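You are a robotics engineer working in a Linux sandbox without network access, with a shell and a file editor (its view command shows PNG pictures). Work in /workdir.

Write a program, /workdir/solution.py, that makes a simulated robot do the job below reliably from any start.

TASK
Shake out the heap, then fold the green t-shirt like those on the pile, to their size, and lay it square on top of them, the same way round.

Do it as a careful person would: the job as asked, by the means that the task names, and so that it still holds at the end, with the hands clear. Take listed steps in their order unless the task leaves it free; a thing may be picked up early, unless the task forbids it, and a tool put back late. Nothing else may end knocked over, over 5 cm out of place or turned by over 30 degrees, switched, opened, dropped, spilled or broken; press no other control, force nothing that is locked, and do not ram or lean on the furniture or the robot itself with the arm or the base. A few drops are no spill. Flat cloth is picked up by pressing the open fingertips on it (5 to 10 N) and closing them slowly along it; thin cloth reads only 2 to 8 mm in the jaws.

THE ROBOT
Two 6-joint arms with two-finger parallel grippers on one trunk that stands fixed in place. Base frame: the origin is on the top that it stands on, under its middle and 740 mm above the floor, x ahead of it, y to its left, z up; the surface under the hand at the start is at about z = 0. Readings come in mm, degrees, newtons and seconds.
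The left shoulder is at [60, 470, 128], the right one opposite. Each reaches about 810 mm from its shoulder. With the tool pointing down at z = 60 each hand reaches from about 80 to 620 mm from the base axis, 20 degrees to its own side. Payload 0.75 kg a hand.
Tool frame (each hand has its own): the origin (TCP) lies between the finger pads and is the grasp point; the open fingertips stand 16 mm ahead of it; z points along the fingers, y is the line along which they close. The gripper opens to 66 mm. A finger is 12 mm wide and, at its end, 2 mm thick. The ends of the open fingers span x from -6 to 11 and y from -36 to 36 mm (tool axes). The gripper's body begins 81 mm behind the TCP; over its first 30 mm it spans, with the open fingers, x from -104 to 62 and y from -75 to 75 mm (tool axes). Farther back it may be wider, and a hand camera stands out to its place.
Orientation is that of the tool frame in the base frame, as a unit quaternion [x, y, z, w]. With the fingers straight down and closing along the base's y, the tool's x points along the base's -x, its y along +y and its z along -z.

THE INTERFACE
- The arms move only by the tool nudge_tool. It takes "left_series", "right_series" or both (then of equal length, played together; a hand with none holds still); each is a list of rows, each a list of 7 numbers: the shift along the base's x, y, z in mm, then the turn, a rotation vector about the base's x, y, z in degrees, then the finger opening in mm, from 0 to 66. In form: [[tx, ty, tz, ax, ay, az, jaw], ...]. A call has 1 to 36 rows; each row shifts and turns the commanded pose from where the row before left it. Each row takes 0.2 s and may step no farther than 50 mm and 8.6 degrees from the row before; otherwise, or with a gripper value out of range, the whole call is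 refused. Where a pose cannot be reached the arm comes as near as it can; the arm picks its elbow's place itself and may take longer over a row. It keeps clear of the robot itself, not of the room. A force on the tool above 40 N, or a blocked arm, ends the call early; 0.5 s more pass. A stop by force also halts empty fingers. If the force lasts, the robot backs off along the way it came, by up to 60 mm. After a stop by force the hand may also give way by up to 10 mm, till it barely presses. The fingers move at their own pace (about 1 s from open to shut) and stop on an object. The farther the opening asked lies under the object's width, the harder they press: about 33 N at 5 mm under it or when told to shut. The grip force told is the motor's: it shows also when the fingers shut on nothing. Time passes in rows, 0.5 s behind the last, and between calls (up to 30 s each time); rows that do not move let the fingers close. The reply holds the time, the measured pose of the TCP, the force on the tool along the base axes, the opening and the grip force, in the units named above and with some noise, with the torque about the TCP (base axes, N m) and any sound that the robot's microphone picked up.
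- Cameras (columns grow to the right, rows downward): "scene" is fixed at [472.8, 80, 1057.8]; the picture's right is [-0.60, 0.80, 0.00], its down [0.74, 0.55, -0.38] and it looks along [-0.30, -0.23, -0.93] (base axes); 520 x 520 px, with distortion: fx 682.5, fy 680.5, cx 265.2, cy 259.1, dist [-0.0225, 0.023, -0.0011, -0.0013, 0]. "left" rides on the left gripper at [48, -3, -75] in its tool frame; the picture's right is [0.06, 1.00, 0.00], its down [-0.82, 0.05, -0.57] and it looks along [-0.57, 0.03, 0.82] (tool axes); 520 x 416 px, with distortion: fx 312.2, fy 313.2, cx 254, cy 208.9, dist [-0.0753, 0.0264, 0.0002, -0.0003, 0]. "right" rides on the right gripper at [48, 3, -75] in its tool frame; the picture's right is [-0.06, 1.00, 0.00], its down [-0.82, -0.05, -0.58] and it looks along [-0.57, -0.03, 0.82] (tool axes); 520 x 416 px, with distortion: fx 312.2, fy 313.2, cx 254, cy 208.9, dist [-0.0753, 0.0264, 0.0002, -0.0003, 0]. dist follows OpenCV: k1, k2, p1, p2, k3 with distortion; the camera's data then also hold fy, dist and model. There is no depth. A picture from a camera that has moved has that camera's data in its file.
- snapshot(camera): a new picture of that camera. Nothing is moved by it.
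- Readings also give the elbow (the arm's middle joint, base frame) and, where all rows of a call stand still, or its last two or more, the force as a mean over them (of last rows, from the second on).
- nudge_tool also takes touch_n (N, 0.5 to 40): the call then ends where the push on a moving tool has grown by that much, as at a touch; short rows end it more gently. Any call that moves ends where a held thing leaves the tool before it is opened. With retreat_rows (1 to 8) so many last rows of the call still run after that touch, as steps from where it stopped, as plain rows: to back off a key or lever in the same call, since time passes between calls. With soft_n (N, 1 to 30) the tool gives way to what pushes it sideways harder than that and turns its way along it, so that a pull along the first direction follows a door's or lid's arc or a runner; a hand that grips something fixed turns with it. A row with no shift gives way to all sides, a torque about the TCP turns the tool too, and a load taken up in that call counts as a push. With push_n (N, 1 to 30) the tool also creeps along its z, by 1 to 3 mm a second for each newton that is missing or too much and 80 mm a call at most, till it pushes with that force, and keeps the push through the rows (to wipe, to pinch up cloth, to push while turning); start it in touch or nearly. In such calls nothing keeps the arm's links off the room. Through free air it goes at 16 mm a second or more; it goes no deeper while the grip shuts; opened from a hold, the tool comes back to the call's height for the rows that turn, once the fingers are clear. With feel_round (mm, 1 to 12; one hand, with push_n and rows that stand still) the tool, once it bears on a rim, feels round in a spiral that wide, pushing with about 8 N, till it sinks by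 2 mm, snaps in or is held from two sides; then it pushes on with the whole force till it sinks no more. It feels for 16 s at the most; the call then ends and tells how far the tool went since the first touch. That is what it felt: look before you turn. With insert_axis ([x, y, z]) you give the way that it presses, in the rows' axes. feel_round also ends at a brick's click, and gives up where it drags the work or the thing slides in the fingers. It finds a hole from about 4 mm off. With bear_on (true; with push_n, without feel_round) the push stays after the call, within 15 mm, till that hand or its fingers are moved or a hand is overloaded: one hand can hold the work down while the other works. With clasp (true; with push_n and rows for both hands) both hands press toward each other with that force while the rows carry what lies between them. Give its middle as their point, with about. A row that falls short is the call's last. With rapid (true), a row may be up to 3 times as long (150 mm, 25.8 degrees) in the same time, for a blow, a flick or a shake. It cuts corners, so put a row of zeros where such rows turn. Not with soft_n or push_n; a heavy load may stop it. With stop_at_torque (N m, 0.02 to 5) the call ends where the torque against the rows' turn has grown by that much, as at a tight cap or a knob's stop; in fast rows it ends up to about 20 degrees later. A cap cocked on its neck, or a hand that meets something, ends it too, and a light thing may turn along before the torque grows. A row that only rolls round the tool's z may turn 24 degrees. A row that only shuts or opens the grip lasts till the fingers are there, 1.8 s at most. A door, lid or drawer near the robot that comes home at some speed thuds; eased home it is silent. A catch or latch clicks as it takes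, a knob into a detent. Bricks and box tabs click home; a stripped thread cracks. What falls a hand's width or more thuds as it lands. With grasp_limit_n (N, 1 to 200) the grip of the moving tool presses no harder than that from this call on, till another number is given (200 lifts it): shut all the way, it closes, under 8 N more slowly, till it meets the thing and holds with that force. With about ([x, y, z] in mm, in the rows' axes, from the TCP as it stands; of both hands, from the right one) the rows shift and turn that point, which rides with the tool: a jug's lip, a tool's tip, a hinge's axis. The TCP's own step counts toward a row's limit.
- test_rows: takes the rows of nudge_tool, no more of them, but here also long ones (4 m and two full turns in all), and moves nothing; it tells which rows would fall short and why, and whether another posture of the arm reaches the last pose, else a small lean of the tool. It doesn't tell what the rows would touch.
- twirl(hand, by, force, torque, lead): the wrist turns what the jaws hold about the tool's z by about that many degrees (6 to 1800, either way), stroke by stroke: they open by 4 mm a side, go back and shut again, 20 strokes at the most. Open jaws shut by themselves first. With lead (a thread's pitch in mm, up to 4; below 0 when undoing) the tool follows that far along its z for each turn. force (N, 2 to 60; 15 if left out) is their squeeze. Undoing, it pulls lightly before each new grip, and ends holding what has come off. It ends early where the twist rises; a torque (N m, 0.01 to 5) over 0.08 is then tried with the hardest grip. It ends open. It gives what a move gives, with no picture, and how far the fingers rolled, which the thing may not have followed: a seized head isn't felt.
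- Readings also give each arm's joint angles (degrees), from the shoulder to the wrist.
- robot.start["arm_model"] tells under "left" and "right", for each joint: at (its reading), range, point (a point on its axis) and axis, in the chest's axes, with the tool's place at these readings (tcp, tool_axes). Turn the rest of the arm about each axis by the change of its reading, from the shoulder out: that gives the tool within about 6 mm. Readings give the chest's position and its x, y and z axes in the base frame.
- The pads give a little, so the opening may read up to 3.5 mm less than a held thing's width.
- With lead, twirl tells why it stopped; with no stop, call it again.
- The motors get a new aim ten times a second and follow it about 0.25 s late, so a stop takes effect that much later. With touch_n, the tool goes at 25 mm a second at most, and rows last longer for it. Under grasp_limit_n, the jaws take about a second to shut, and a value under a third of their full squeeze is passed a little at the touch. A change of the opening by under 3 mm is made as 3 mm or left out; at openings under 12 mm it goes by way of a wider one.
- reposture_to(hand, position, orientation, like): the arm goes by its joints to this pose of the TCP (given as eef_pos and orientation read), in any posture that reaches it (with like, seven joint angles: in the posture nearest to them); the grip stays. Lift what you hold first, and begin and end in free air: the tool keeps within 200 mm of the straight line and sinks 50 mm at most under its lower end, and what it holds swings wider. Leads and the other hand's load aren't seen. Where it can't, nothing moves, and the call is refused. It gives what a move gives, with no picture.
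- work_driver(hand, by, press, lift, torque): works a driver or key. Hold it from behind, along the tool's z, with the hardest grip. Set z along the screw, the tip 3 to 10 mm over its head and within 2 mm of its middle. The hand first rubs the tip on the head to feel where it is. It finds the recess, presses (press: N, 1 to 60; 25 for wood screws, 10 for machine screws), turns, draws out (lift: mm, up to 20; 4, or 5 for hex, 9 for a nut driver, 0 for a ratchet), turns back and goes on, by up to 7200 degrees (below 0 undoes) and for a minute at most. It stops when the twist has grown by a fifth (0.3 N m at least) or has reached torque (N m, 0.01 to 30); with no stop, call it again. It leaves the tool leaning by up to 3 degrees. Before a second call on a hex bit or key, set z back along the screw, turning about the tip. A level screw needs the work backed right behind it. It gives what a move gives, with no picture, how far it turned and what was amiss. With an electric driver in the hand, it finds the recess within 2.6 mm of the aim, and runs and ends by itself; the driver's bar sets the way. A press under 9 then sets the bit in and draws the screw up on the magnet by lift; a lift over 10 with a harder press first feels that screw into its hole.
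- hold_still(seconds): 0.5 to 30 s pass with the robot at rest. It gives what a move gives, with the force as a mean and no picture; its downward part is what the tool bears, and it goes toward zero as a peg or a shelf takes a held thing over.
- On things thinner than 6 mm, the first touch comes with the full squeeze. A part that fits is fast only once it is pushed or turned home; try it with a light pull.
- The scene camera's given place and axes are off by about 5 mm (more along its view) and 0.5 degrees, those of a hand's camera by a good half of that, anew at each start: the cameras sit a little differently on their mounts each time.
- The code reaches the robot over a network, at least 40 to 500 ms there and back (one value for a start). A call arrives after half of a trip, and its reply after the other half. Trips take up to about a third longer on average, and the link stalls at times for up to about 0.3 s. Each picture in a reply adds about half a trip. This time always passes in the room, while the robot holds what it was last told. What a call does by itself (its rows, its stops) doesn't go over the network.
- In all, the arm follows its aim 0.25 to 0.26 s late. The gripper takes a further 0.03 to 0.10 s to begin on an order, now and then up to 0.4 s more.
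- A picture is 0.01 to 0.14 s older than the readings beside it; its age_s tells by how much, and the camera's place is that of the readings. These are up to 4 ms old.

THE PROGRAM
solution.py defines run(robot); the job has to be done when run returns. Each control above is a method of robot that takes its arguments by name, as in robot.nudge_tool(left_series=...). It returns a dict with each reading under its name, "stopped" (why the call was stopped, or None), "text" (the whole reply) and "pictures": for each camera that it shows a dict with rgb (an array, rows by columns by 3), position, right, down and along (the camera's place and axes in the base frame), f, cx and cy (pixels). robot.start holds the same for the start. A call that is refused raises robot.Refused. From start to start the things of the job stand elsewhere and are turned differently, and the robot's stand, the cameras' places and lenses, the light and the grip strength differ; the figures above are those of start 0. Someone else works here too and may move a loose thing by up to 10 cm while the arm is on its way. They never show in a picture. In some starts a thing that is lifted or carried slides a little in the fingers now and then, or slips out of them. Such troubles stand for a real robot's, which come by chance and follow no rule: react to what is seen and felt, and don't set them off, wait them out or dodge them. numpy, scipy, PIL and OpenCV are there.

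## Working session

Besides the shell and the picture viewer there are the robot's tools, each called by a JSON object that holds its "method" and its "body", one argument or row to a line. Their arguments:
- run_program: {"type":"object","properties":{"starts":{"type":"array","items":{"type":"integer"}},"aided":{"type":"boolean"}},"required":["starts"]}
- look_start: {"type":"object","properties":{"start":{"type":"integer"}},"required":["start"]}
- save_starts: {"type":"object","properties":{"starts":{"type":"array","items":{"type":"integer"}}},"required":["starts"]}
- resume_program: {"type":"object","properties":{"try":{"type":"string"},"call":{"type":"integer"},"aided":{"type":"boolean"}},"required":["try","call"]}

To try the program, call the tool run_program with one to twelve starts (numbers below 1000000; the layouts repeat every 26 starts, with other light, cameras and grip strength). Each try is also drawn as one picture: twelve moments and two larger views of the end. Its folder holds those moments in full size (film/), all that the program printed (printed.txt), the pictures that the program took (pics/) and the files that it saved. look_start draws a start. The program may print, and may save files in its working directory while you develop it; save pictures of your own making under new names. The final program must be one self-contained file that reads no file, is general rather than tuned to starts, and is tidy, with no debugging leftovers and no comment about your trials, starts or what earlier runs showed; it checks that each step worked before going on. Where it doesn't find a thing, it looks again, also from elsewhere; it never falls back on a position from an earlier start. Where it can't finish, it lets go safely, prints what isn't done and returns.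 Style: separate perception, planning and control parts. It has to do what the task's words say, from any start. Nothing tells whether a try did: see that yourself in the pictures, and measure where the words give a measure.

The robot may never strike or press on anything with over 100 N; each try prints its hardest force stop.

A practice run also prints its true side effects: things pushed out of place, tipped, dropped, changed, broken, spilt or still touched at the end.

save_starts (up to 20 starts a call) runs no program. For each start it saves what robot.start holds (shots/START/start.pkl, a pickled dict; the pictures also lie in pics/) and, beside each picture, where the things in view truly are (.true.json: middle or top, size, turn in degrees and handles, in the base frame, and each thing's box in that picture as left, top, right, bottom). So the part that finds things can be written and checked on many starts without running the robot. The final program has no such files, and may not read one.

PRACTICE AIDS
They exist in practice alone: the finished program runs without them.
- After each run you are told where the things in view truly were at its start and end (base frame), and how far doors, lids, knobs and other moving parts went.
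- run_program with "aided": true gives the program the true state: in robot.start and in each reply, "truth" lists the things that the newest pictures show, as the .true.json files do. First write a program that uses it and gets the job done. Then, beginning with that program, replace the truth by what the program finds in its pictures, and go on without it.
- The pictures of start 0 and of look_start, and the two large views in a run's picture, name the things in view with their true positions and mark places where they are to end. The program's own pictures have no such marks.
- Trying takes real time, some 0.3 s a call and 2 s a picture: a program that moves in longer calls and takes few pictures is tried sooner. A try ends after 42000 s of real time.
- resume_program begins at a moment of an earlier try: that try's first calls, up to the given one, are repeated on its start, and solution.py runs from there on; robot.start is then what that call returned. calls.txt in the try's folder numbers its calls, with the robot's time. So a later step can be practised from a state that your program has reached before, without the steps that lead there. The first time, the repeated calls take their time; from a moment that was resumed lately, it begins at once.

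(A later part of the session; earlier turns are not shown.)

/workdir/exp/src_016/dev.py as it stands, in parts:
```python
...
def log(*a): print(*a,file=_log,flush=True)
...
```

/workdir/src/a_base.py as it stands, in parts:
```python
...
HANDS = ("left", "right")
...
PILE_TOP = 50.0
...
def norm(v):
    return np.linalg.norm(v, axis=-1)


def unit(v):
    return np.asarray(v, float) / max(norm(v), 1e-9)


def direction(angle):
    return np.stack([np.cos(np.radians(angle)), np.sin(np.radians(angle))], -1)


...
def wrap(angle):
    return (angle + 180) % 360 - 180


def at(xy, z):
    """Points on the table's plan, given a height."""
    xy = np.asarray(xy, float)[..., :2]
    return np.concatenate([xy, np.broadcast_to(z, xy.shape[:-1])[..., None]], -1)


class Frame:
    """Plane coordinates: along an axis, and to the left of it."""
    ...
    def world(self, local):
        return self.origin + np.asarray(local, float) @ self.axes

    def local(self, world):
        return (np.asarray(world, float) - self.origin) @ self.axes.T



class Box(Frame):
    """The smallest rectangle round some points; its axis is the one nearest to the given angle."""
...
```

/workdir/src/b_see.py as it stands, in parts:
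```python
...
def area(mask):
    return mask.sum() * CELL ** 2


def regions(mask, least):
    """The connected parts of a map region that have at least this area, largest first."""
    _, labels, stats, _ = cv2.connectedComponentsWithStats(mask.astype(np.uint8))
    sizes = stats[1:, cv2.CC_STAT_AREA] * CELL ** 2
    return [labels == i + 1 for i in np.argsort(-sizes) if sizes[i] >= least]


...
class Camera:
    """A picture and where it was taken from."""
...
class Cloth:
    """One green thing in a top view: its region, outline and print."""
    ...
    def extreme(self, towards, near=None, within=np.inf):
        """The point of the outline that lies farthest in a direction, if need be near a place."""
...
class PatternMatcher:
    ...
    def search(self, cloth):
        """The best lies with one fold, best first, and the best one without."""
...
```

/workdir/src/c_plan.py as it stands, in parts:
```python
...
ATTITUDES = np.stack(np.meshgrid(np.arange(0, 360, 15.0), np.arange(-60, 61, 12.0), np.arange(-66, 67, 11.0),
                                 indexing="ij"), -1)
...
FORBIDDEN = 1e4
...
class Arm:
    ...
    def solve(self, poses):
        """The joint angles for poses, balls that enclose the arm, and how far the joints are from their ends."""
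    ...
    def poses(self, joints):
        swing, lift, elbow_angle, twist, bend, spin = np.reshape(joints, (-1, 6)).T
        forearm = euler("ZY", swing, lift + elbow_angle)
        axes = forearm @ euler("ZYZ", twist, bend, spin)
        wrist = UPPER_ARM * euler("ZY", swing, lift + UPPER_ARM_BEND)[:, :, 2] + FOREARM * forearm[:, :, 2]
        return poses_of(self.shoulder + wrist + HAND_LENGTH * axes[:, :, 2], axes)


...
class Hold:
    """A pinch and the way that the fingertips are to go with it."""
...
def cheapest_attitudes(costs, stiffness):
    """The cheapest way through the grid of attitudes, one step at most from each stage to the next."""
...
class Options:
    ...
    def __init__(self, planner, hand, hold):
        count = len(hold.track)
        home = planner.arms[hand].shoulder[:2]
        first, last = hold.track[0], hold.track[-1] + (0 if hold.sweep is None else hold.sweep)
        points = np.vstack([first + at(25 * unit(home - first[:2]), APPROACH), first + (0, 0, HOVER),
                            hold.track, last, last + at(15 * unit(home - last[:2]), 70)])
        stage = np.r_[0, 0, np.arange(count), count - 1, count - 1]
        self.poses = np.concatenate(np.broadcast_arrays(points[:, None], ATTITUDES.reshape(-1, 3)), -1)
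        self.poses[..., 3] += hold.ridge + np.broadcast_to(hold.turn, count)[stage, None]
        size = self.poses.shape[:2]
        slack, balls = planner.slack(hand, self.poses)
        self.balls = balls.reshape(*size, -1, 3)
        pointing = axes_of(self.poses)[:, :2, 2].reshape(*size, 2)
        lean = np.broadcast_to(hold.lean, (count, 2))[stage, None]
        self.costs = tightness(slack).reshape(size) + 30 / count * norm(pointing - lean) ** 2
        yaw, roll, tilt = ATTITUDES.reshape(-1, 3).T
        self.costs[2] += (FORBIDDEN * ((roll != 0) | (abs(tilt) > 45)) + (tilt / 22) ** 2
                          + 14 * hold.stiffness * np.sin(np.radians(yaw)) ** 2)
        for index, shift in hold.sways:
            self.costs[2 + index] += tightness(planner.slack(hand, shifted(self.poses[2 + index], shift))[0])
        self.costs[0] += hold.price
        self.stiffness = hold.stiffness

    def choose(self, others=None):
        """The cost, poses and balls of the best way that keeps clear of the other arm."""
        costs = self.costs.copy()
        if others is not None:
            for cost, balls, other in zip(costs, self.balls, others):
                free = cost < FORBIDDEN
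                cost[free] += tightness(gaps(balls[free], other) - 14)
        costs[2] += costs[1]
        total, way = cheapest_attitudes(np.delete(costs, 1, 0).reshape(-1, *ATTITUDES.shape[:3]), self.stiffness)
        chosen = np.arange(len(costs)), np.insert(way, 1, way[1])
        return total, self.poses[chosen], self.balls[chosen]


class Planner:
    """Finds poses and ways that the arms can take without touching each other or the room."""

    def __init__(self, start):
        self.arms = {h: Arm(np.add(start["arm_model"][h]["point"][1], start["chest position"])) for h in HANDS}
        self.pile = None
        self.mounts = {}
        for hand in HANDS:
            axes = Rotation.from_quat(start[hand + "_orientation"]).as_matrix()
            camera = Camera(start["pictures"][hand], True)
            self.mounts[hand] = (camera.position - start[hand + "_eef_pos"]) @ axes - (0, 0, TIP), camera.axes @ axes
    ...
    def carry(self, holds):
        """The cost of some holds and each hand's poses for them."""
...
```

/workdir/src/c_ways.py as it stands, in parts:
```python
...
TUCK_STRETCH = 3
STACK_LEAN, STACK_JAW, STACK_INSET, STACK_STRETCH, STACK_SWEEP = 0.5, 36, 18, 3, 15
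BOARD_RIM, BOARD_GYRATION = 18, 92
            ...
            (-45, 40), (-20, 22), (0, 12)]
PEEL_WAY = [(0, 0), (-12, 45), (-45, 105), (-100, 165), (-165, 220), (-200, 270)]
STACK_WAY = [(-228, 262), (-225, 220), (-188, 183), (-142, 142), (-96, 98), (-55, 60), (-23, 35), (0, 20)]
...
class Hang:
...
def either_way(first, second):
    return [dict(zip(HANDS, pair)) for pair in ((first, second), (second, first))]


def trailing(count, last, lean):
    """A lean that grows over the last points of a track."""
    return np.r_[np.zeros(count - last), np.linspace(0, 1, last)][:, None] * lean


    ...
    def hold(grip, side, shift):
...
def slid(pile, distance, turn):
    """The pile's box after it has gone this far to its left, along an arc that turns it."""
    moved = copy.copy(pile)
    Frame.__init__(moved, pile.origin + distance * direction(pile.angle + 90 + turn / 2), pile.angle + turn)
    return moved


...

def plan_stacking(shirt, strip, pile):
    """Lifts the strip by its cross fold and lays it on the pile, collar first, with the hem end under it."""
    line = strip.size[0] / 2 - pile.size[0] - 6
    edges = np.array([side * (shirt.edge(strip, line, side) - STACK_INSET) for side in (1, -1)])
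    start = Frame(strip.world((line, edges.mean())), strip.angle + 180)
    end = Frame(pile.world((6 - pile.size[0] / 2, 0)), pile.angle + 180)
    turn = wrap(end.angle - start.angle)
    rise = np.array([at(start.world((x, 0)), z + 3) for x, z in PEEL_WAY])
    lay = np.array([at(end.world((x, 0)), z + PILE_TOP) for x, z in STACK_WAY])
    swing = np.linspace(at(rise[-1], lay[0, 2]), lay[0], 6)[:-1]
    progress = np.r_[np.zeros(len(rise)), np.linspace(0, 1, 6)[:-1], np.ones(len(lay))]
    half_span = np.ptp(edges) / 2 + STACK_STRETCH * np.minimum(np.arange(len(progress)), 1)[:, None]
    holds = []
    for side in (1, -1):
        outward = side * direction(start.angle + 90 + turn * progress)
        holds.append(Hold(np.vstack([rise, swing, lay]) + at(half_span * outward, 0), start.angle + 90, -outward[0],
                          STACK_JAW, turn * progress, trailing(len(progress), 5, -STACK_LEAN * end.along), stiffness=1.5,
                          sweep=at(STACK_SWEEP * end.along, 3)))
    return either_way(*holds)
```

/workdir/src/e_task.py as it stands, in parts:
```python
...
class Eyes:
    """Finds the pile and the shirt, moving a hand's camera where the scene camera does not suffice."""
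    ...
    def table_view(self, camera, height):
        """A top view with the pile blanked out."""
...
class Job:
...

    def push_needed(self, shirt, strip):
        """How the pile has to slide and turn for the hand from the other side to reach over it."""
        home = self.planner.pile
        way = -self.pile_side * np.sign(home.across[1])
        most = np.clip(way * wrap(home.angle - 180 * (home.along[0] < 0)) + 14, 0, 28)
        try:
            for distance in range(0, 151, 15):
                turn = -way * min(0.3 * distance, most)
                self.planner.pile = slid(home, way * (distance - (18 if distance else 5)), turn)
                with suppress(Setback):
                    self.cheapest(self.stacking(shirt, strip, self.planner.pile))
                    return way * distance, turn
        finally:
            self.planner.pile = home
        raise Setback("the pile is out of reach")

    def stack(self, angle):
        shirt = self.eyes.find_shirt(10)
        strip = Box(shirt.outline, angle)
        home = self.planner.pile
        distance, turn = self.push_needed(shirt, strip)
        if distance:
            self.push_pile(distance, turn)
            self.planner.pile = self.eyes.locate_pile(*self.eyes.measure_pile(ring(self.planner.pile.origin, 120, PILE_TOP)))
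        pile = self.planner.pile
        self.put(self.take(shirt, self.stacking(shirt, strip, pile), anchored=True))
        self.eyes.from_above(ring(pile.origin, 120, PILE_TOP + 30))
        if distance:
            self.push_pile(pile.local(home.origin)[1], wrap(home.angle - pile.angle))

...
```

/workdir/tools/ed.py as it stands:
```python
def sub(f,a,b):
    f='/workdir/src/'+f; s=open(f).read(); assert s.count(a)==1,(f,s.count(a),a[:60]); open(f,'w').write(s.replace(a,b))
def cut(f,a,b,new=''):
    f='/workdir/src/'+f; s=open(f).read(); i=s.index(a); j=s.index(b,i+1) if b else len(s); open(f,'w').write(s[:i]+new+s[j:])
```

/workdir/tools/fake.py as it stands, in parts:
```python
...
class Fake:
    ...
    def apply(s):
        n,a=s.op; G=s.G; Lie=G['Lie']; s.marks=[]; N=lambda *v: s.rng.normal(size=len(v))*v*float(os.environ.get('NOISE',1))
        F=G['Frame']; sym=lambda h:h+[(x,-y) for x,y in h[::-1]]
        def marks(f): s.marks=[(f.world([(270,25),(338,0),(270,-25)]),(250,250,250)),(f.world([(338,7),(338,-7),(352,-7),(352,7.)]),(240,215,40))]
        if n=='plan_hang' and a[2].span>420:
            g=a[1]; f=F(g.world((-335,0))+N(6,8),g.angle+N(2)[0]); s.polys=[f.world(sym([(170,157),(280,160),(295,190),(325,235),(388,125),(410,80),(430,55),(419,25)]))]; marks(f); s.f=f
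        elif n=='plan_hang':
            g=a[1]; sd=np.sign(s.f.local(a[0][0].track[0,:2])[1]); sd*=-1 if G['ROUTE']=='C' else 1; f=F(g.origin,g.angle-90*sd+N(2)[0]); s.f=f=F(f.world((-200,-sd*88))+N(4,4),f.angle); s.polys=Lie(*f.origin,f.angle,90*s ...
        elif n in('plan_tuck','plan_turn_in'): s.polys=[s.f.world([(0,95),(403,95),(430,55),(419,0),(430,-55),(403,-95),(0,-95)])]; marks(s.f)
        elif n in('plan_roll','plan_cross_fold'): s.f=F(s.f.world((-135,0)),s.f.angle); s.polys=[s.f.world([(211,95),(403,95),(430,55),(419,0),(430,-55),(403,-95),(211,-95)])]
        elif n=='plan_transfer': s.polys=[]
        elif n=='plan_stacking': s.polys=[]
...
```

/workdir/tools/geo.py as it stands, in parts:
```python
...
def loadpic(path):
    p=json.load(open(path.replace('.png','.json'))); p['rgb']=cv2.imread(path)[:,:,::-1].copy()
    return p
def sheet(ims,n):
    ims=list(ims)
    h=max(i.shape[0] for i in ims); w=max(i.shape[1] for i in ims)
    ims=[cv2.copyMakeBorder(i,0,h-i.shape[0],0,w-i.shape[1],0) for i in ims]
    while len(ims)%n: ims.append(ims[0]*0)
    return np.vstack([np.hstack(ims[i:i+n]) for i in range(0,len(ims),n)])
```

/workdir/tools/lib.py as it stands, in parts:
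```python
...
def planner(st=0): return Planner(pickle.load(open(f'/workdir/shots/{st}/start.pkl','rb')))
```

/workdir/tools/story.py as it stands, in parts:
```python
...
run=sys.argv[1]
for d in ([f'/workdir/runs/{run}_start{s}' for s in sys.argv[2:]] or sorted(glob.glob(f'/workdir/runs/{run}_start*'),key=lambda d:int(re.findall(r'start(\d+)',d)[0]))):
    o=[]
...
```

```bash
cd /workdir/tools; export OMP_NUM_THREADS=1; mkdir -p ../exp/src_019; cp ../src/*.py ../exp/src_019/; rm ../src/exp.py
python - <<'E'
from ed import *
sub('c_plan.py','''        self.costs[2] += (FORBIDDEN * ((roll != 0) | (abs(tilt) > 45)) + (tilt / 22) ** 2
                          + 14 * hold.stiffness * np.sin(np.radians(yaw)) ** 2)''','''        self.costs[2] += (FORBIDDEN * ((roll != 0) | (abs(tilt) > 45)) + (tilt / 22) ** 2
                          + 14 * (hold.stiffness * np.sin(np.radians(yaw))) ** 2)''')
sub('c_plan.py','''        self.balls = balls.reshape(*size, -1, 3)
''','''        self.balls = balls.reshape(*size, -1, 3)
        self.arm = planner.arms[hand]
''')
cut('c_plan.py','''        total, way = cheapest_attitudes(np.delete''','''

class Planner''','''        for _ in range(6):
            total, way = cheapest_attitudes(np.delete(costs, 1, 0).reshape(-1, *ATTITUDES.shape[:3]), self.stiffness)
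            chosen = np.arange(len(costs)), np.insert(way, 1, way[1])
            spin = self.arm.solve(self.poses[chosen])[0][:, 5]
            wraps = np.flatnonzero(abs(np.diff(spin)) > 180)
            if not len(wraps):
                break
            limit = abs(spin[wraps[0]:wraps[0] + 2]).min() - 4
            costs += FORBIDDEN * (abs(self.arm.solve(self.poses)[0][:, 5]) > limit).reshape(costs.shape)
        return total + FORBIDDEN * len(wraps), self.poses[chosen], self.balls[chosen]
''')
cut('c_ways.py','def plan_stacking',None,'''def plan_stacking(strip, pile):
    """Lifts the strip by its cross fold and lays it on the pile, collar first, with the hem end under it.

    The pinches are halfway to the centre line, where the flaps and sleeves hang in balance.
    """
    start = Frame(strip.world((strip.size[0] / 2 - pile.size[0] - 6, 0)), strip.angle + 180)
    end = Frame(pile.world((6 - pile.size[0] / 2, 0)), pile.angle + 180)
    turn = wrap(end.angle - start.angle)
    rise = np.array([at(start.world((x, 0)), z + 3) for x, z in PEEL_WAY])
    lay = np.array([at(end.world((x, 0)), z + PILE_TOP) for x, z in STACK_WAY])
    swing = np.linspace(at(rise[-1], lay[0, 2]), lay[0], 6)[:-1]
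    progress = np.r_[np.zeros(len(rise)), np.linspace(0, 1, 6)[:-1], np.ones(len(lay))]
    half_span = STACK_HALF + STACK_STRETCH * np.minimum(np.arange(len(progress)), 1)[:, None]
    holds = []
    for side in (1, -1):
        outward = side * direction(start.angle + 90 + turn * progress)
        holds.append(Hold(np.vstack([rise, swing, lay]) + at(half_span * outward, 0), start.angle + 90, -outward[0],
                          STACK_JAW, turn * progress, trailing(len(progress), 5, -STACK_LEAN * end.along), stiffness=STACK_STIFF,
                          sweep=at(STACK_SWEEP * end.along, 3)))
    return either_way(*holds)
''')
sub('c_ways.py','STACK_LEAN, STACK_JAW, STACK_INSET, STACK_STRETCH, STACK_SWEEP = 0.5, 36, 18, 3, 15','STACK_LEAN, STACK_JAW, STACK_HALF, STACK_STRETCH, STACK_SWEEP, STACK_STIFF = 0.5, 56, 50, 2, 15, 3')
s=open('/workdir/src/e_task.py').read().replace('self.stacking(shirt, ','plan_stacking(').replace('push_needed(self, shirt, strip)','push_needed(self, strip)').replace('push_needed(shirt, strip)','push_needed(strip)'); open('/workdir/src/e_task.py','w').write(s)
E
sed -i "s/ sd\*=-1 if G\['ROUTE'\]=='C' else 1;//" fake.py
cat > ptest.py <<'E'
"""ptest.py 'stmts' starts: plan the stacking for true piles"""
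import sys,glob,pickle,json,time,numpy as np
exec(''.join(open(f).read() for f in sorted(glob.glob('/workdir/src/?_*.py')))); exec(sys.argv[1])
I=lambda v:np.round(v).astype(int).tolist()
def true_pile(st):
    for k in range(st%26,46,26):
        for c in ['scene','left','right']:
            for t in json.load(open(f'/workdir/shots/{k}/pics/000_{c}.true.json'))['things']:
                if t['name'].startswith('folded') and t['centre'][2]>30:
                    f=Frame(t['centre'][:2],t['yaw']+90); return Box(f.world([(110,91),(-110,91),(-110,-91),(110,-91)]),f.angle)
for st in map(int,sys.argv[2:]):
    class R: start=pickle.load(open(f'/workdir/shots/{st}/start.pkl','rb'))
    j=Job(R); p=j.planner.pile=true_pile(st)
    if p is None: continue
    ps=j.pile_side; f=Frame((280,-100*ps),90*ps); strip=Box(f.world([(214,93),(-214,93),(-214,-93),(214,-93)]),f.angle)
    try: d,t=j.push_needed(strip)
    except Setback as e: print(st,I(p.origin),I(p.angle),e); continue
    j.planner.pile=q=slid(p,d,t); c,w=min((j.planner.carry(h) for h in plan_stacking(strip,q)),key=lambda x:x[0])
    print(st,I(p.origin),I(p.angle),'push',d,I(t),'cost',I(c),*[(h[0],I(wrap(w[h][2,3:])),I(wrap(w[h][-10,3:]-(q.angle+90,0,0))),I(wrap(w[h][-3,3:]-(q.angle+90,0,0)))) for h in HANDS],flush=True)
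E
(python ptest.py '' 0 1 2 3 4 5 6 7 8 9 10 11 12 > /tmp/p1 & python ptest.py '' 13 14 15 16 17 18 19 20 21 22 23 24 25 > /tmp/p2; wait); cat /tmp/p1 /tmp/p2 | sed 's/, /,/g'
```

```text
0 [375,288] 190 push 60.0 -18 cost 159 ('l',[60,0,-33],[-150,12,-11],[-150,12,-11]) ('r',[0,0,22],[-180,12,66],[-180,0,66])
1 [80,-240] -10 push 0.0 0 cost 92 ('l',[0,0,-11],[-30,-60,-33],[-30,12,-44]) ('r',[-180,0,-33],[135,12,11],[135,24,11])
2 [293,265] 174 push 0.0 0 cost 161 ('l',[60,0,-33],[-135,36,-22],[-135,24,-22]) ('r',[0,0,22],[-180,36,66],[-180,0,66])
3 [341,308] 188 push 60.0 -18 cost 159 ('l',[60,0,-33],[-135,24,-11],[-135,24,-11]) ('r',[0,0,22],[-180,36,66],[-180,12,66])
4 [312,275] 199 push 45.0 -14 cost 167 ('l',[-120,0,44],[60,12,0],[60,0,0]) ('r',[0,0,33],[-180,-12,55],[-180,-24,55])
5 [319,275] 170 push 0.0 0 cost 161 ('l',[60,0,-33],[-135,24,-11],[-135,24,-11]) ('r',[0,0,22],[-180,36,66],[-180,0,66])
6 [288,268] 202 push 30.0 -9 cost 171 ('l',[-120,0,44],[60,12,0],[60,0,-11]) ('r',[0,0,33],[-180,-12,55],[-180,-36,55])
7 [202,-261] -6 push 0.0 0 cost 104 ('l',[0,0,-11],[0,-60,-55],[0,12,-55]) ('r',[-180,0,-33],[90,12,-11],[90,12,22])
9 [329,292] 175 push 15.0 -4 cost 163 ('l',[60,0,-33],[-135,24,-11],[-135,24,-11]) ('r',[0,0,22],[-180,36,66],[-180,0,66])
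10 [346,314] 178 push 45.0 -12 cost 160 ('l',[60,0,-33],[-135,24,-11],[-135,24,-11]) ('r',[0,0,22],[-180,36,66],[-180,12,66])
11 [329,367] 165 push 90.0 0 cost 161 ('l',[60,0,-33],[-120,24,-22],[-120,24,-22]) ('r',[0,0,22],[-180,48,66],[-180,24,66])
12 [347,259] 173 push 0.0 0 cost 163 ('l',[60,0,-33],[-135,24,-22],[-135,24,-22]) ('r',[0,0,22],[-180,24,66],[-180,-12,66])
13 [306,324] 198 push 60.0 -18 cost 168 ('l',[60,0,-33],[-150,36,-11],[-150,24,-11]) ('r',[0,0,22],[-180,12,66],[-180,-24,66])
14 [329,338] 203 push 90.0 -27 cost 163 ('l',[60,0,-33],[-150,24,-11],[-150,24,-11]) ('r',[0,0,22],[-180,12,66],[-180,-12,66])
15 [167,-267] -4 push 0.0 0 cost 80 ('l',[0,0,-11],[-15,-60,-44],[-15,0,-44]) ('r',[0,0,33],[0,12,11],[0,48,11])
16 [322,291] 195 push 45.0 -14 cost 166 ('l',[60,0,-33],[-150,36,-11],[-150,24,-11]) ('r',[0,0,22],[-180,-12,55],[-180,-24,55])
17 [302,280] 177 push 0.0 0 cost 167 ('l',[60,0,-33],[-135,36,-22],[-135,24,-22]) ('r',[0,0,22],[-180,24,66],[-180,-12,66])
18 [316,279] 196 push 45.0 -14 cost 165 ('l',[60,0,-33],[-165,24,0],[-165,12,0]) ('r',[0,0,22],[-180,-12,55],[-180,-24,55])
19 [133,-251] -1 push 0.0 0 cost 91 ('l',[0,0,-11],[-15,-60,-44],[-15,12,-44]) ('r',[0,0,33],[0,12,0],[0,48,0])
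20 [341,348] 198 push 90.0 -27 cost 161 ('l',[60,0,-33],[-135,24,-11],[-135,24,-11]) ('r',[0,0,22],[-180,36,66],[-180,0,66])
21 [53,-236] 9 push 0.0 0 cost 106 ('l',[-180,0,11],[150,36,44],[150,-48,44]) ('r',[-180,0,-33],[150,60,0],[150,24,0])
22 [408,308] 177 push 75.0 -11 cost 157 ('l',[60,0,-33],[-135,12,-11],[-135,12,-11]) ('r',[0,0,22],[-180,36,66],[-180,0,66])
23 [278,294] 171 push 0.0 0 cost 165 ('l',[60,0,-33],[-135,24,-22],[-135,24,-22]) ('r',[0,0,22],[-180,48,66],[-180,12,66])
24 [363,242] 172 push 0.0 0 cost 160 ('l',[60,0,-33],[-150,12,0],[-150,12,0]) ('r',[0,0,22],[-180,12,66],[-180,0,66])
25 [372,315] 185 push 60.0 -18 cost 160 ('l',[60,0,-33],[-135,12,-11],[-135,12,-11]) ('r',[0,0,22],[-180,36,66],[-180,0,66])
```

```bash
cd /workdir/tools; export OMP_NUM_THREADS=1
python - <<'E'
from ed import *
sub('c_ways.py','PEEL_WAY = [(0, 0), (-12, 45), (-45, 105), (-100, 165), (-165, 220), (-200, 270)]','PEEL_WAY = [(0, 0), (-5, 45), (-18, 100), (-35, 160), (-50, 220), (-50, 270)]')
E
sed -i 's/f=Frame((280,-100\*ps),90\*ps)/f=Frame((X,ps*(np.clip((ps*p.corners()[:,1]).min()-50,90,170)-215)),-90)/; s/^exec(.*exec(sys.argv\[1\])/X=235\n&/' ptest.py
(python ptest.py '' 0 1 2 3 4 5 6 7 8 9 10 11 12 > /tmp/p1 & python ptest.py '' 13 14 15 16 17 18 19 20 21 22 23 24 25 > /tmp/p2; wait); cat /tmp/p1 /tmp/p2 | sed 's/, /,/g'
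```

```text
0 [375,288] 190 push 60.0 -18 cost 55 ('l',[0,0,11],[0,-12,11],[0,-12,11]) ('r',[0,0,-33],[15,24,-55],[15,36,-55])
1 [80,-240] -10 push 0.0 0 cost 118 ('l',[0,0,-33],[0,-24,-66],[-45,0,-66]) ('r',[30,0,22],[30,12,0],[30,-12,-22])
2 [293,265] 174 push 0.0 0 cost 68 ('l',[0,0,22],[0,-24,11],[0,-12,11]) ('r',[0,0,-33],[15,36,-55],[15,24,-55])
3 [341,308] 188 push 60.0 -18 cost 55 ('l',[0,0,11],[0,-12,11],[0,-12,11]) ('r',[0,0,-44],[15,36,-55],[15,24,-55])
4 [312,275] 199 push 45.0 -14 cost 60 ('l',[0,0,22],[0,-24,11],[0,-12,11]) ('r',[0,0,-33],[0,24,-55],[0,24,-55])
5 [319,275] 170 push 0.0 0 cost 70 ('l',[0,0,22],[0,-12,11],[0,-12,11]) ('r',[0,0,-33],[15,24,-66],[15,24,-66])
6 [288,268] 202 push 30.0 -9 cost 63 ('l',[0,0,22],[0,-24,0],[0,-24,0]) ('r',[0,0,-33],[0,24,-44],[0,36,-55])
7 [202,-261] -6 push 0.0 0 cost 99 ('l',[0,0,-33],[0,-48,-66],[-45,-36,-66]) ('r',[15,0,22],[15,0,0],[15,-24,-33])
9 [329,292] 175 push 15.0 -4 cost 64 ('l',[0,0,11],[0,-12,11],[0,-12,11]) ('r',[0,0,-44],[15,36,-66],[15,24,-66])
10 [346,314] 178 push 45.0 -12 cost 59 ('l',[0,0,11],[0,-12,11],[0,-12,11]) ('r',[0,0,-44],[15,36,-66],[15,12,-66])
11 [329,367] 165 push 90.0 0 cost 67 ('l',[0,0,11],[0,-12,11],[0,-12,11]) ('r',[0,0,-44],[15,36,-66],[15,0,-66])
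12 [347,259] 173 push 0.0 0 cost 68 ('l',[0,0,22],[0,-12,11],[0,-12,11]) ('r',[0,0,-33],[15,48,-55],[15,36,-55])
13 [306,324] 198 push 60.0 -18 cost 68 ('l',[0,0,22],[0,-24,11],[0,-12,11]) ('r',[0,0,-33],[0,12,-66],[0,24,-66])
14 [329,338] 203 push 90.0 -27 cost 59 ('l',[0,0,11],[0,-12,0],[0,-12,0]) ('r',[0,0,-44],[15,36,-55],[15,36,-55])
15 [167,-267] -4 push 0.0 0 cost 75 ('l',[0,0,-33],[-15,-60,-44],[-15,0,-44]) ('r',[0,0,22],[0,12,11],[0,48,11])
16 [322,291] 195 push 45.0 -14 cost 58 ('l',[0,0,11],[0,-24,11],[0,-12,11]) ('r',[0,0,-33],[0,24,-55],[0,24,-55])
17 [302,280] 177 push 0.0 0 cost 73 ('l',[0,0,22],[0,-24,11],[0,-12,11]) ('r',[0,0,-33],[15,48,-55],[15,36,-55])
18 [316,279] 196 push 45.0 -14 cost 60 ('l',[0,0,22],[0,-24,11],[0,-12,11]) ('r',[0,0,-33],[15,36,-44],[15,36,-44])
19 [133,-251] -1 push 0.0 0 cost 92 ('l',[0,0,-33],[-15,-48,-55],[-45,-24,-66]) ('r',[15,0,22],[15,12,11],[15,-12,-22])
20 [341,348] 198 push 90.0 -27 cost 59 ('l',[0,0,11],[0,-12,11],[0,-12,11]) ('r',[0,0,-33],[15,24,-66],[15,24,-66])
21 [53,-236] 9 push 0.0 0 cost 122 ('l',[0,0,-33],[-30,-12,-55],[-60,12,-55]) ('r',[30,0,22],[30,12,0],[30,-12,-22])
22 [408,308] 177 push 75.0 -11 cost 56 ('l',[0,0,11],[0,-12,11],[0,-12,11]) ('r',[0,0,-44],[15,48,-55],[15,24,-55])
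23 [278,294] 171 push 0.0 0 cost 74 ('l',[0,0,11],[15,-24,22],[15,-24,22]) ('r',[0,0,-44],[15,36,-66],[15,24,-66])
24 [363,242] 172 push 0.0 0 cost 71 ('l',[-15,0,22],[-15,-12,11],[-15,-12,11]) ('r',[0,0,-33],[15,36,-55],[15,36,-55])
25 [372,315] 185 push 60.0 -18 cost 58 ('l',[0,0,11],[0,-12,11],[0,-12,11]) ('r',[0,0,-44],[15,36,-66],[15,24,-66])
```

```bash
cd /workdir/runs; for s in 17 4 22; do echo == $s; awk '/PLAN_HANG/{n++} n==1&&/LOOK|tee own/{print} n==2{print} /PLAN_TURN/{exit}' 019_start$s/log.txt | grep -v "press\|cost inf\|let_go\|settle\|shake" | cut -c1-200| sed 's/, /,/g'; done; cd ../tools; python - <<'E'
import cv2,glob,numpy as np
from geo import sheet
ims=[]
for s,ks in((17,(38,39)),(4,(39,40)),(22,(43,44))):
    for k in ks:
        f=glob.glob(f'/workdir/runs/019_start{s}/pics/{k:03d}_*.png')
        if f: im=cv2.resize(cv2.imread(f[0]),None,fx=.7,fy=.7); cv2.putText(im,f'{s} '+f[0].split('/')[-1],(3,14),0,.5,(0,0,255)); ims.append(im)
cv2.imwrite('/workdir/view/a.png',sheet(ims,4))
E
```

```text
== 17
LOOK #26 centre [257,-84] area 76180 print 1140 star [188,-78]
     tee own [[372,-227,3],[365,85,11],[215,159,11],[219,-276,7]] neck [146,-63,2] open 0.54 top 48.0 corners [[372,-227],[365,85],[199,168],[217,-304]] sides [173,312,186,472]
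PLAN_HANG ([381,-65],0.0,0)
  plan cost 29.7 cpu 1.8 ('r',[176,15,15,0,11],[399,-244,105,12,0]) ('l',[350,3,0,0,-11],[399,114,60,0,-11])
  plan cost 37.6 cpu 1.7 ('r',[176,15,0,0,11],[424,-244,105,12,11]) ('l',[350,3,0,0,-11],[424,114,75,12,-22])
  plan cost 50.3 cpu 1.6 ('r',[176,15,0,0,11],[374,-244,90,12,0]) ('l',[350,3,15,0,-22],[374,114,60,12,-22])
  offset #29 [176,15] [2,-14] exp [2,-6] agree 1.00 [145,-63,3]
  offset #30 [350,3] [0,-12] exp [4,-12] agree 1.00 [145,-63,3]
  shut #34 t72.4 w1289 | r [174,30,9] c[171,29,10,15,0,11] F[1,-3,8] w4.7 | l [350,13,6] c[354,16,10,0,0,-11] F[-3,4,9] w4.7
carry #35 t77.3 w1442 | r [285,-243,389] c[285,-244,395,105,-12,0] F[-3,-3,-6] w4.0 | l [285,105,381] c[285,114,395,60,-24,-11] F[3,-8,6] w2.2
carry #37 t84.2 w1615 | r [371,-243,7] c[381,-244,12,105,12,0] F[-7,-1,3] w4.3 | l [372,109,7] c[381,114,12,60,0,-11] F[-5,3,5] w2.2
LOOK #41 centre [288,-113] area 89732 print 0 star None
     tee own [[189,54,29],[321,81,4],[271,-159,26],[128,-199,1]] neck [313,-310,2] open 0.63 top 40.0 corners [[368,-307],[386,124],[183,70],[130,-220]] sides [253,431,210,295]
PLAN_TURN_IN ([399,-113],-86.7,0) 1 [166,186]
== 4
LOOK #27 centre [255,-130] area 69960 print 932 star [212,-132]
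     tee own [[352,-267,2],[345,47,11],[213,118,17],[215,-330,12]] neck [145,-101,2] open 0.49 top 46.0 corners [[352,-267],[345,47],[196,118],[210,-353]] sides [166,314,165,471
PLAN_HANG ([381,-102],0.0,0)
  plan cost 47.4 cpu 1.7 ('r',[182,-38,-15,0,11],[399,-281,75,36,44]) ('l',[340,-39,-135,0,33],[399,77,-45,-12,22])
  plan cost 61.0 cpu 1.7 ('r',[182,-38,0,0,11],[424,-281,90,24,44]) ('l',[340,-39,30,0,-11],[424,77,60,0,-22])
  plan cost 67.2 cpu 1.8 ('r',[182,-38,-15,0,11],[374,-281,75,36,44]) ('l',[340,-39,-135,0,33],[374,77,-45,-24,11])
  offset #30 [182,-38] [10,-14] exp [10,-9] agree 0.99 [145,-101,2]
  offset #31 [340,-39] [4,-6] exp [4,-9] agree 0.95 [145,-101,2]
  shut #35 t78.3 w1265 | r [173,-24,4] c[170,-25,10,-15,0,11] F[0,-2,8] w3.9 | l [337,-36,2] c[338,-31,9,-135,0,33] F[4,-2,10] w2.1
carry #36 t82.7 w1399 | r [290,-281,388] c[285,-281,395,75,48,44] F[5,1,3] w3.6 | l [287,70,380] c[285,77,395,-45,-12,33] F[4,-7,5] w1.8
carry #38 t89.6 w1556 | r [374,-277,12] c[381,-281,12,75,36,44] F[-6,0,9] w4.2 | l [375,78,7] c[381,77,12,-45,-12,22] F[-5,4,5] w1.8
LOOK #42 centre [258,-117] area 100136 print 0 star None
     tee own [[135,62,2],[309,90,5],[228,-204,13],[152,-235,1]] neck [327,-285,12] open 0.69 top 35.0 corners [[365,-299],[377,97],[75,23],[126,-265]] sides [241,396,311,292]
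PLAN_TURN_IN ([384,-117],-90.0,0) 1 [166,186]
== 22
LOOK #31 centre [229,-91] area 75364 print 2344 star [184,-93]
     tee own [[333,-256,2],[351,48,3],[221,150,7],[196,-292,1]] neck [129,-67,2] open 0.52 top 38.0 corners [[335,-254],[351,48],[227,164],[158,-276]] sides [178,302,170,445]
PLAN_HANG ([383,-30],0.0,0)
  plan cost 27.1 cpu 1.8 ('r',[156,2,0,0,11],[401,-209,90,12,0]) ('l',[322,-21,15,0,-22],[401,149,75,12,-22])
  plan cost 42.3 cpu 1.8 ('r',[156,2,0,0,11],[426,-209,90,24,11]) ('l',[322,-21,15,0,-22],[426,149,75,12,-22])
  plan cost 45.9 cpu 1.6 ('r',[156,2,0,0,11],[376,-209,90,12,0]) ('l',[322,-21,15,0,-22],[376,149,60,12,-22])
  offset #34 [156,2] [-2,-9] exp [-9,-6] agree 0.89 [129,-67,2]
  offset #35 [322,-21] [-4,-10] exp [-9,-10] agree 0.99 [129,-67,2]
  shut #38 t88.4 w1287 | r [157,14,5] c[156,11,10,0,0,11] F[0,0,8] w4.2 | l [329,-13,2] c[329,-10,9,15,0,-22] F[3,-1,10] w4.5
carry #39 t92.7 w1429 | r [287,-203,384] c[285,-209,395,90,-12,11] F[2,3,0] w3.9 | l [288,140,386] c[285,149,395,75,-12,-22] F[4,-5,5] w4.2
carry #41 t99.8 w1643 | r [375,-208,6] c[383,-209,12,90,12,0] F[-6,-4,2] w4.2 | l [375,144,8] c[383,149,12,75,12,-22] F[-5,2,2] w4.2
LOOK #45 centre [247,-44] area 102972 print 0 star None
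     tee own [[155,166,2],[322,167,16],[229,-181,14],[142,-165,1]] neck [305,-247,2] open 0.71 top 24.0 corners [[390,-231],[386,162],[145,166],[112,-201]] sides [280,393,241,36
PLAN_TURN_IN ([367,-44],-90.6,0) 1 [170,190]
```

View /workdir/view/a.png

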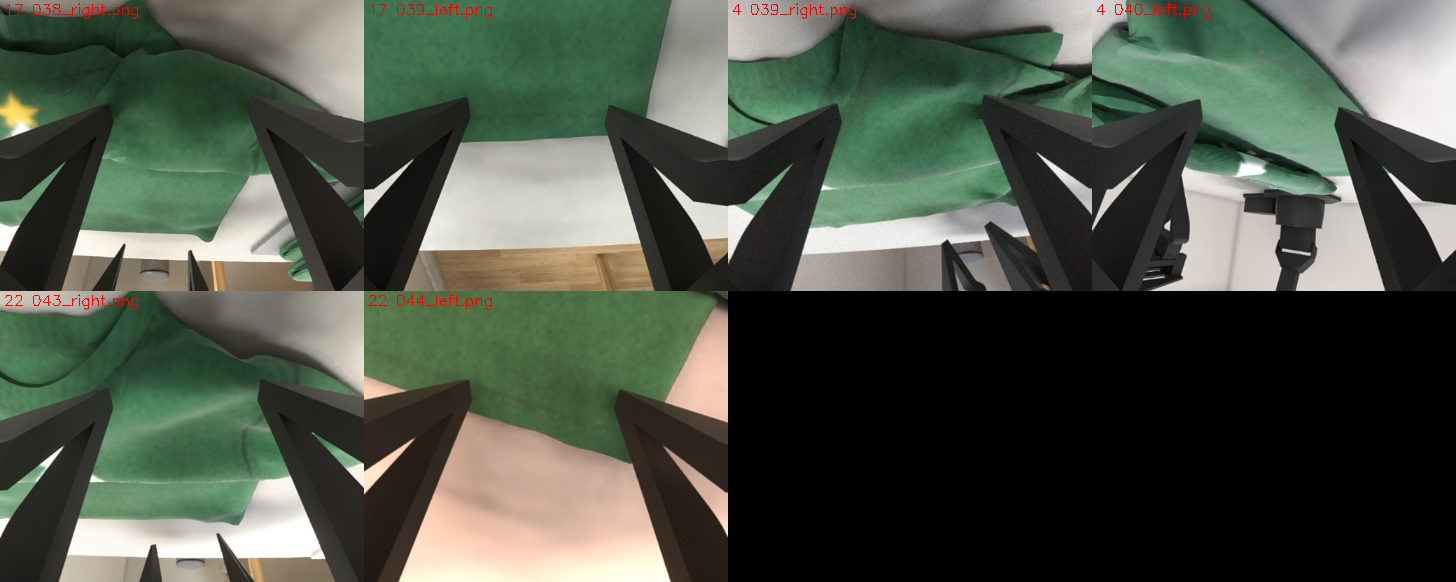

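```bash
cd /workdir/tools; cat > widths.py <<'E'
"""widths.py run: grip widths per step (left | right), at each shut and after each carry"""
import sys,glob,re
for d in sorted(glob.glob(f'/workdir/runs/{sys.argv[1]}_*'),key=lambda d:int(re.search(r'start(\d+)',d)[1])):
    out=[]; cur=None
    for l in open(d+'/log.txt'):
        if l.startswith('PLAN_'): name=l.split()[0][5:9].lower(); cur=None
        if re.match(r'\s*(shut|carry)',l):
            if cur is None: cur={'n':name,'l':[],'r':[]}; out.append(cur)
            for h,w in re.findall(r'\| (\w) .*? w(-?[\d.]+)',l):
                if 'shut' in l or abs(float(w)-float(cur[h][-1].strip('>')))>.45: cur[h].append(('' if 'shut' in l else '>')+w)
    print(d.split('start')[1],'  '.join('%s %s|%s'%(c['n'],','.join(c['l']).replace(',>','>'),','.join(c['r']).replace(',>','>')) for c in out))
E
python widths.py 017; python widths.py 019
```

```text
2 hang 3.8|3.0  hang 2.3|2.7  tuck 1.9|1.5  stac 3.8|5.3>2.7
4 hang 3.9>3.4|3.6  hang 4.4>2.1|2.1  tuck 3.6|2.9
5 hang 3.4|3.4  hang 2.9>2.3|1.4  tuck 2.0|2.7  stac 2.5|6.7>4.1
7 hang 3.2>2.5|2.8  hang 2.9>2.2|3.9  tuck 1.5|2.3  stac 3.9>3.4|2.2
9 hang 2.6|3.6>2.2  hang 0.0,2.6|3.2  tuck 3.2|2.4  stac 4.8>4.2|7.6>2.8
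12 hang 3.6|3.4  hang 4.8>3.4>2.2|2.8  tuck 3.9|2.0
14 hang 3.6|3.8>3.1  hang 4.1>3.6|2.2  tuck 3.2>2.7|2.1
15 hang 4.0>3.2|2.2  hang 3.6|3.6  hang 4.0>3.2|2.5  tuck 3.2|4.0  stac 4.0>3.2|2.2
17 hang 4.0|3.2  hang 2.5|3.2  tuck 3.2|3.2  stac 1.8|2.2
22 hang 3.1|3.9>3.1  hang 2.5>1.7|3.1  tuck 2.5|4.5
23 hang 3.4|4.1>3.6  hang 2.9>2.4|2.9  tuck 3.2|2.0  stac 3.2|3.6
24 hang 3.1|2.6  hang 3.4|3.7>3.2  tuck 2.3|3.1  stac 7.5>4.7|2.5
2 hang 3.4|3.8  hang 4.2>3.4|3.8  tuck 4.2|4.6>2.7  roll 3.4|4.6>3.4  tran 6.8>6.1|3.8
4 hang 3.6|3.9  hang 2.1|3.9
5 hang 3.4|3.4  hang 4.7|2.9>2.3  tuck 5.0|2.9  roll 3.2|3.4  tran 3.4|7.9>6.8
7 hang 1.4|2.4  hang 5.4>2.8|5.2>4.6  turn 3.3|2.2  cros 5.1>4.2|5.4  tran 6.7>5.6|4.4
9 hang 3.6|3.4>2.2  hang 3.2|3.6  tuck 4.2|5.0>3.2  stac 6.2>5.0|5.0>3.6
11 hang 3.7|3.1  hang 3.1|4.1  turn 2.4|2.0  cros 4.8|4.4  tran 5.8|4.4
12 hang 3.6|3.4  hang 2.0|3.4  tuck 5.3>3.4|5.0>4.5  stac 6.7|4.5
15 hang 4.3>3.6|1.8  hang 2.5|7.2>4.7  tuck 5.0|6.1>4.3  roll 6.5>4.7|4.7  tran 6.8>5.0|6.1>4.3
17 hang 3.6|3.2  hang 4.7>2.2|4.7>4.0  turn 1.8|2.9  cros 3.6|4.3  tran 4.7|4.0>3.2
20 hang 3.1|3.6  hang 6.4>2.9|6.2>3.8  turn 2.2|2.8  cros 2.9|4.3  tran 7.3>6.4|3.6
22 hang 2.8|4.2>3.4>2.0  hang 4.5|4.2  turn 2.2|0.0,2.8  cros 2.2|3.4
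23 hang 3.7|3.2>2.7  hang 4.4|3.9>3.2  tuck 3.2|4.6  roll 4.2>3.6|4.4  tran 6.0>4.9|4.8>4.2
```

```bash
cd /workdir/tools; export OMP_NUM_THREADS=1; cat > looks.py <<'E'
"""helper: the shirts seen at each LOOK of a run's tries (scene picture only)"""
import sys,glob,re,pickle,json
from geo import loadpic,sheet
exec(''.join(open(f).read() for f in sorted(glob.glob('/workdir/src/?_*.py'))))
I=lambda v:np.round(v).astype(int).tolist()
def tries(run): return sorted(glob.glob(f'/workdir/runs/{run}_*'),key=lambda d:int(re.search(r'start(\d+)',d)[1]))
def looks(d,height=6):
    t=open(d+'/log.txt').read(); x,y,a=map(float,re.search(r'PILE close \[(-?\d+), (-?\d+)\] (-?[\d.]+)',t).groups())
    f=Frame((x,y),a)
    class P: pile=Box(f.world([(110,91),(-110,91),(-110,-91),(110,-91)]),a)
    eyes=Eyes(None,P); out=[]; prev=None
    for p in sorted(glob.glob(d+'/pics/*scene.png'))[2:]:
        v=eyes.table_view(Camera(loadpic(p),False),height); r=regions(v.green,9000)
        if r and (prev is None or area(prev^r[0])>2500): out.append((p[-13:-10],Cloth(v,r[0]))); prev=r[0]
    return P.pile,out
E
python - <<'E'
from looks import *
for run in('017','019'):
  for d in tries(run):
    pile,L=looks(d,4); n,s=L[1]
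    if s.star is None: print(d[-11:],'no star'); continue
    f=Frame(s.star,0 if pile.along[0]>0 else 180)
    c=[s.extreme(unit(k*f.across-1.3*f.along)) for k in(1,-1)]
    print(d[-11:],'ends',I([f.local(s.end(f,a,1))[0] for a in(95,55,0,-55,-95)]),'hem',I(f.local(c)),I(norm(c[0]-c[1])),'area',I(area(s.mask)/1000))
E
```

```text
/017_start2 ends [50, 62, 60, 54, 46] hem [[-186, 135], [-176, -166]] 301 area 79
/017_start4 ends [48, 60, 60, 52, 32] hem [[-179, 145], [-177, -153]] 298 area 78
/017_start5 ends [32, 38, 18, 22, 22] hem [[-213, 144], [-194, -151]] 296 area 78
/017_start7 ends [12, 22, 10, 8, 4] hem [[-256, 142], [-250, -162]] 304 area 90
/017_start9 ends [52, 66, 68, 76, 62] hem [[-195, 132], [-165, -150]] 284 area 84
017_start12 ends [33, 45, 33, 33, 31] hem [[-204, 141], [-188, -161]] 302 area 78
017_start14 ends [51, 63, 61, 59, 45] hem [[-167, 164], [-185, -137]] 301 area 80
017_start15 no star
017_start17 ends [52, 62, 50, 34, 38] hem [[-201, 151], [-200, -148]] 299 area 84
017_start22 ends [61, 71, 71, 61, 53] hem [[-170, 164], [-189, -133]] 298 area 84
017_start23 ends [46, 58, 44, 32, 38] hem [[-202, 154], [-196, -142]] 296 area 81
017_start24 ends [41, 57, 57, 65, 51] hem [[-219, 143], [-215, -150]] 293 area 90
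/019_start2 ends [49, 63, 55, 63, 49] hem [[-143, 135], [-135, -165]] 300 area 68
/019_start4 ends [56, 68, 62, 62, 50] hem [[-147, 142], [-138, -161]] 303 area 70
/019_start5 ends [43, 59, 51, 63, 39] hem [[-174, 159], [-174, -143]] 302 area 78
/019_start7 ends [62, 70, 78, 70, 56] hem [[-131, 160], [-147, -136]] 296 area 70
/019_start9 ends [52, 64, 62, 66, 52] hem [[-152, 142], [-151, -159]] 301 area 73
019_start11 ends [43, 53, 47, 47, 33] hem [[-172, 138], [-168, -162]] 300 area 74
019_start12 ends [44, 60, 60, 72, 56] hem [[-163, 137], [-147, -163]] 300 area 73
019_start15 ends [13, 25, 9, 9, 5] hem [[-226, 161], [-212, -145]] 306 area 83
019_start17 ends [42, 52, 36, 50, 32] hem [[-188, 152], [-175, -149]] 301 area 76
019_start20 ends [40, 48, 42, 46, 32] hem [[-176, 155], [-166, -139]] 294 area 71
019_start22 ends [60, 68, 68, 60, 48] hem [[-143, 162], [-161, -136]] 299 area 75
019_start23 ends [50, 66, 64, 68, 50] hem [[-154, 144], [-150, -163]] 307 area 73
```

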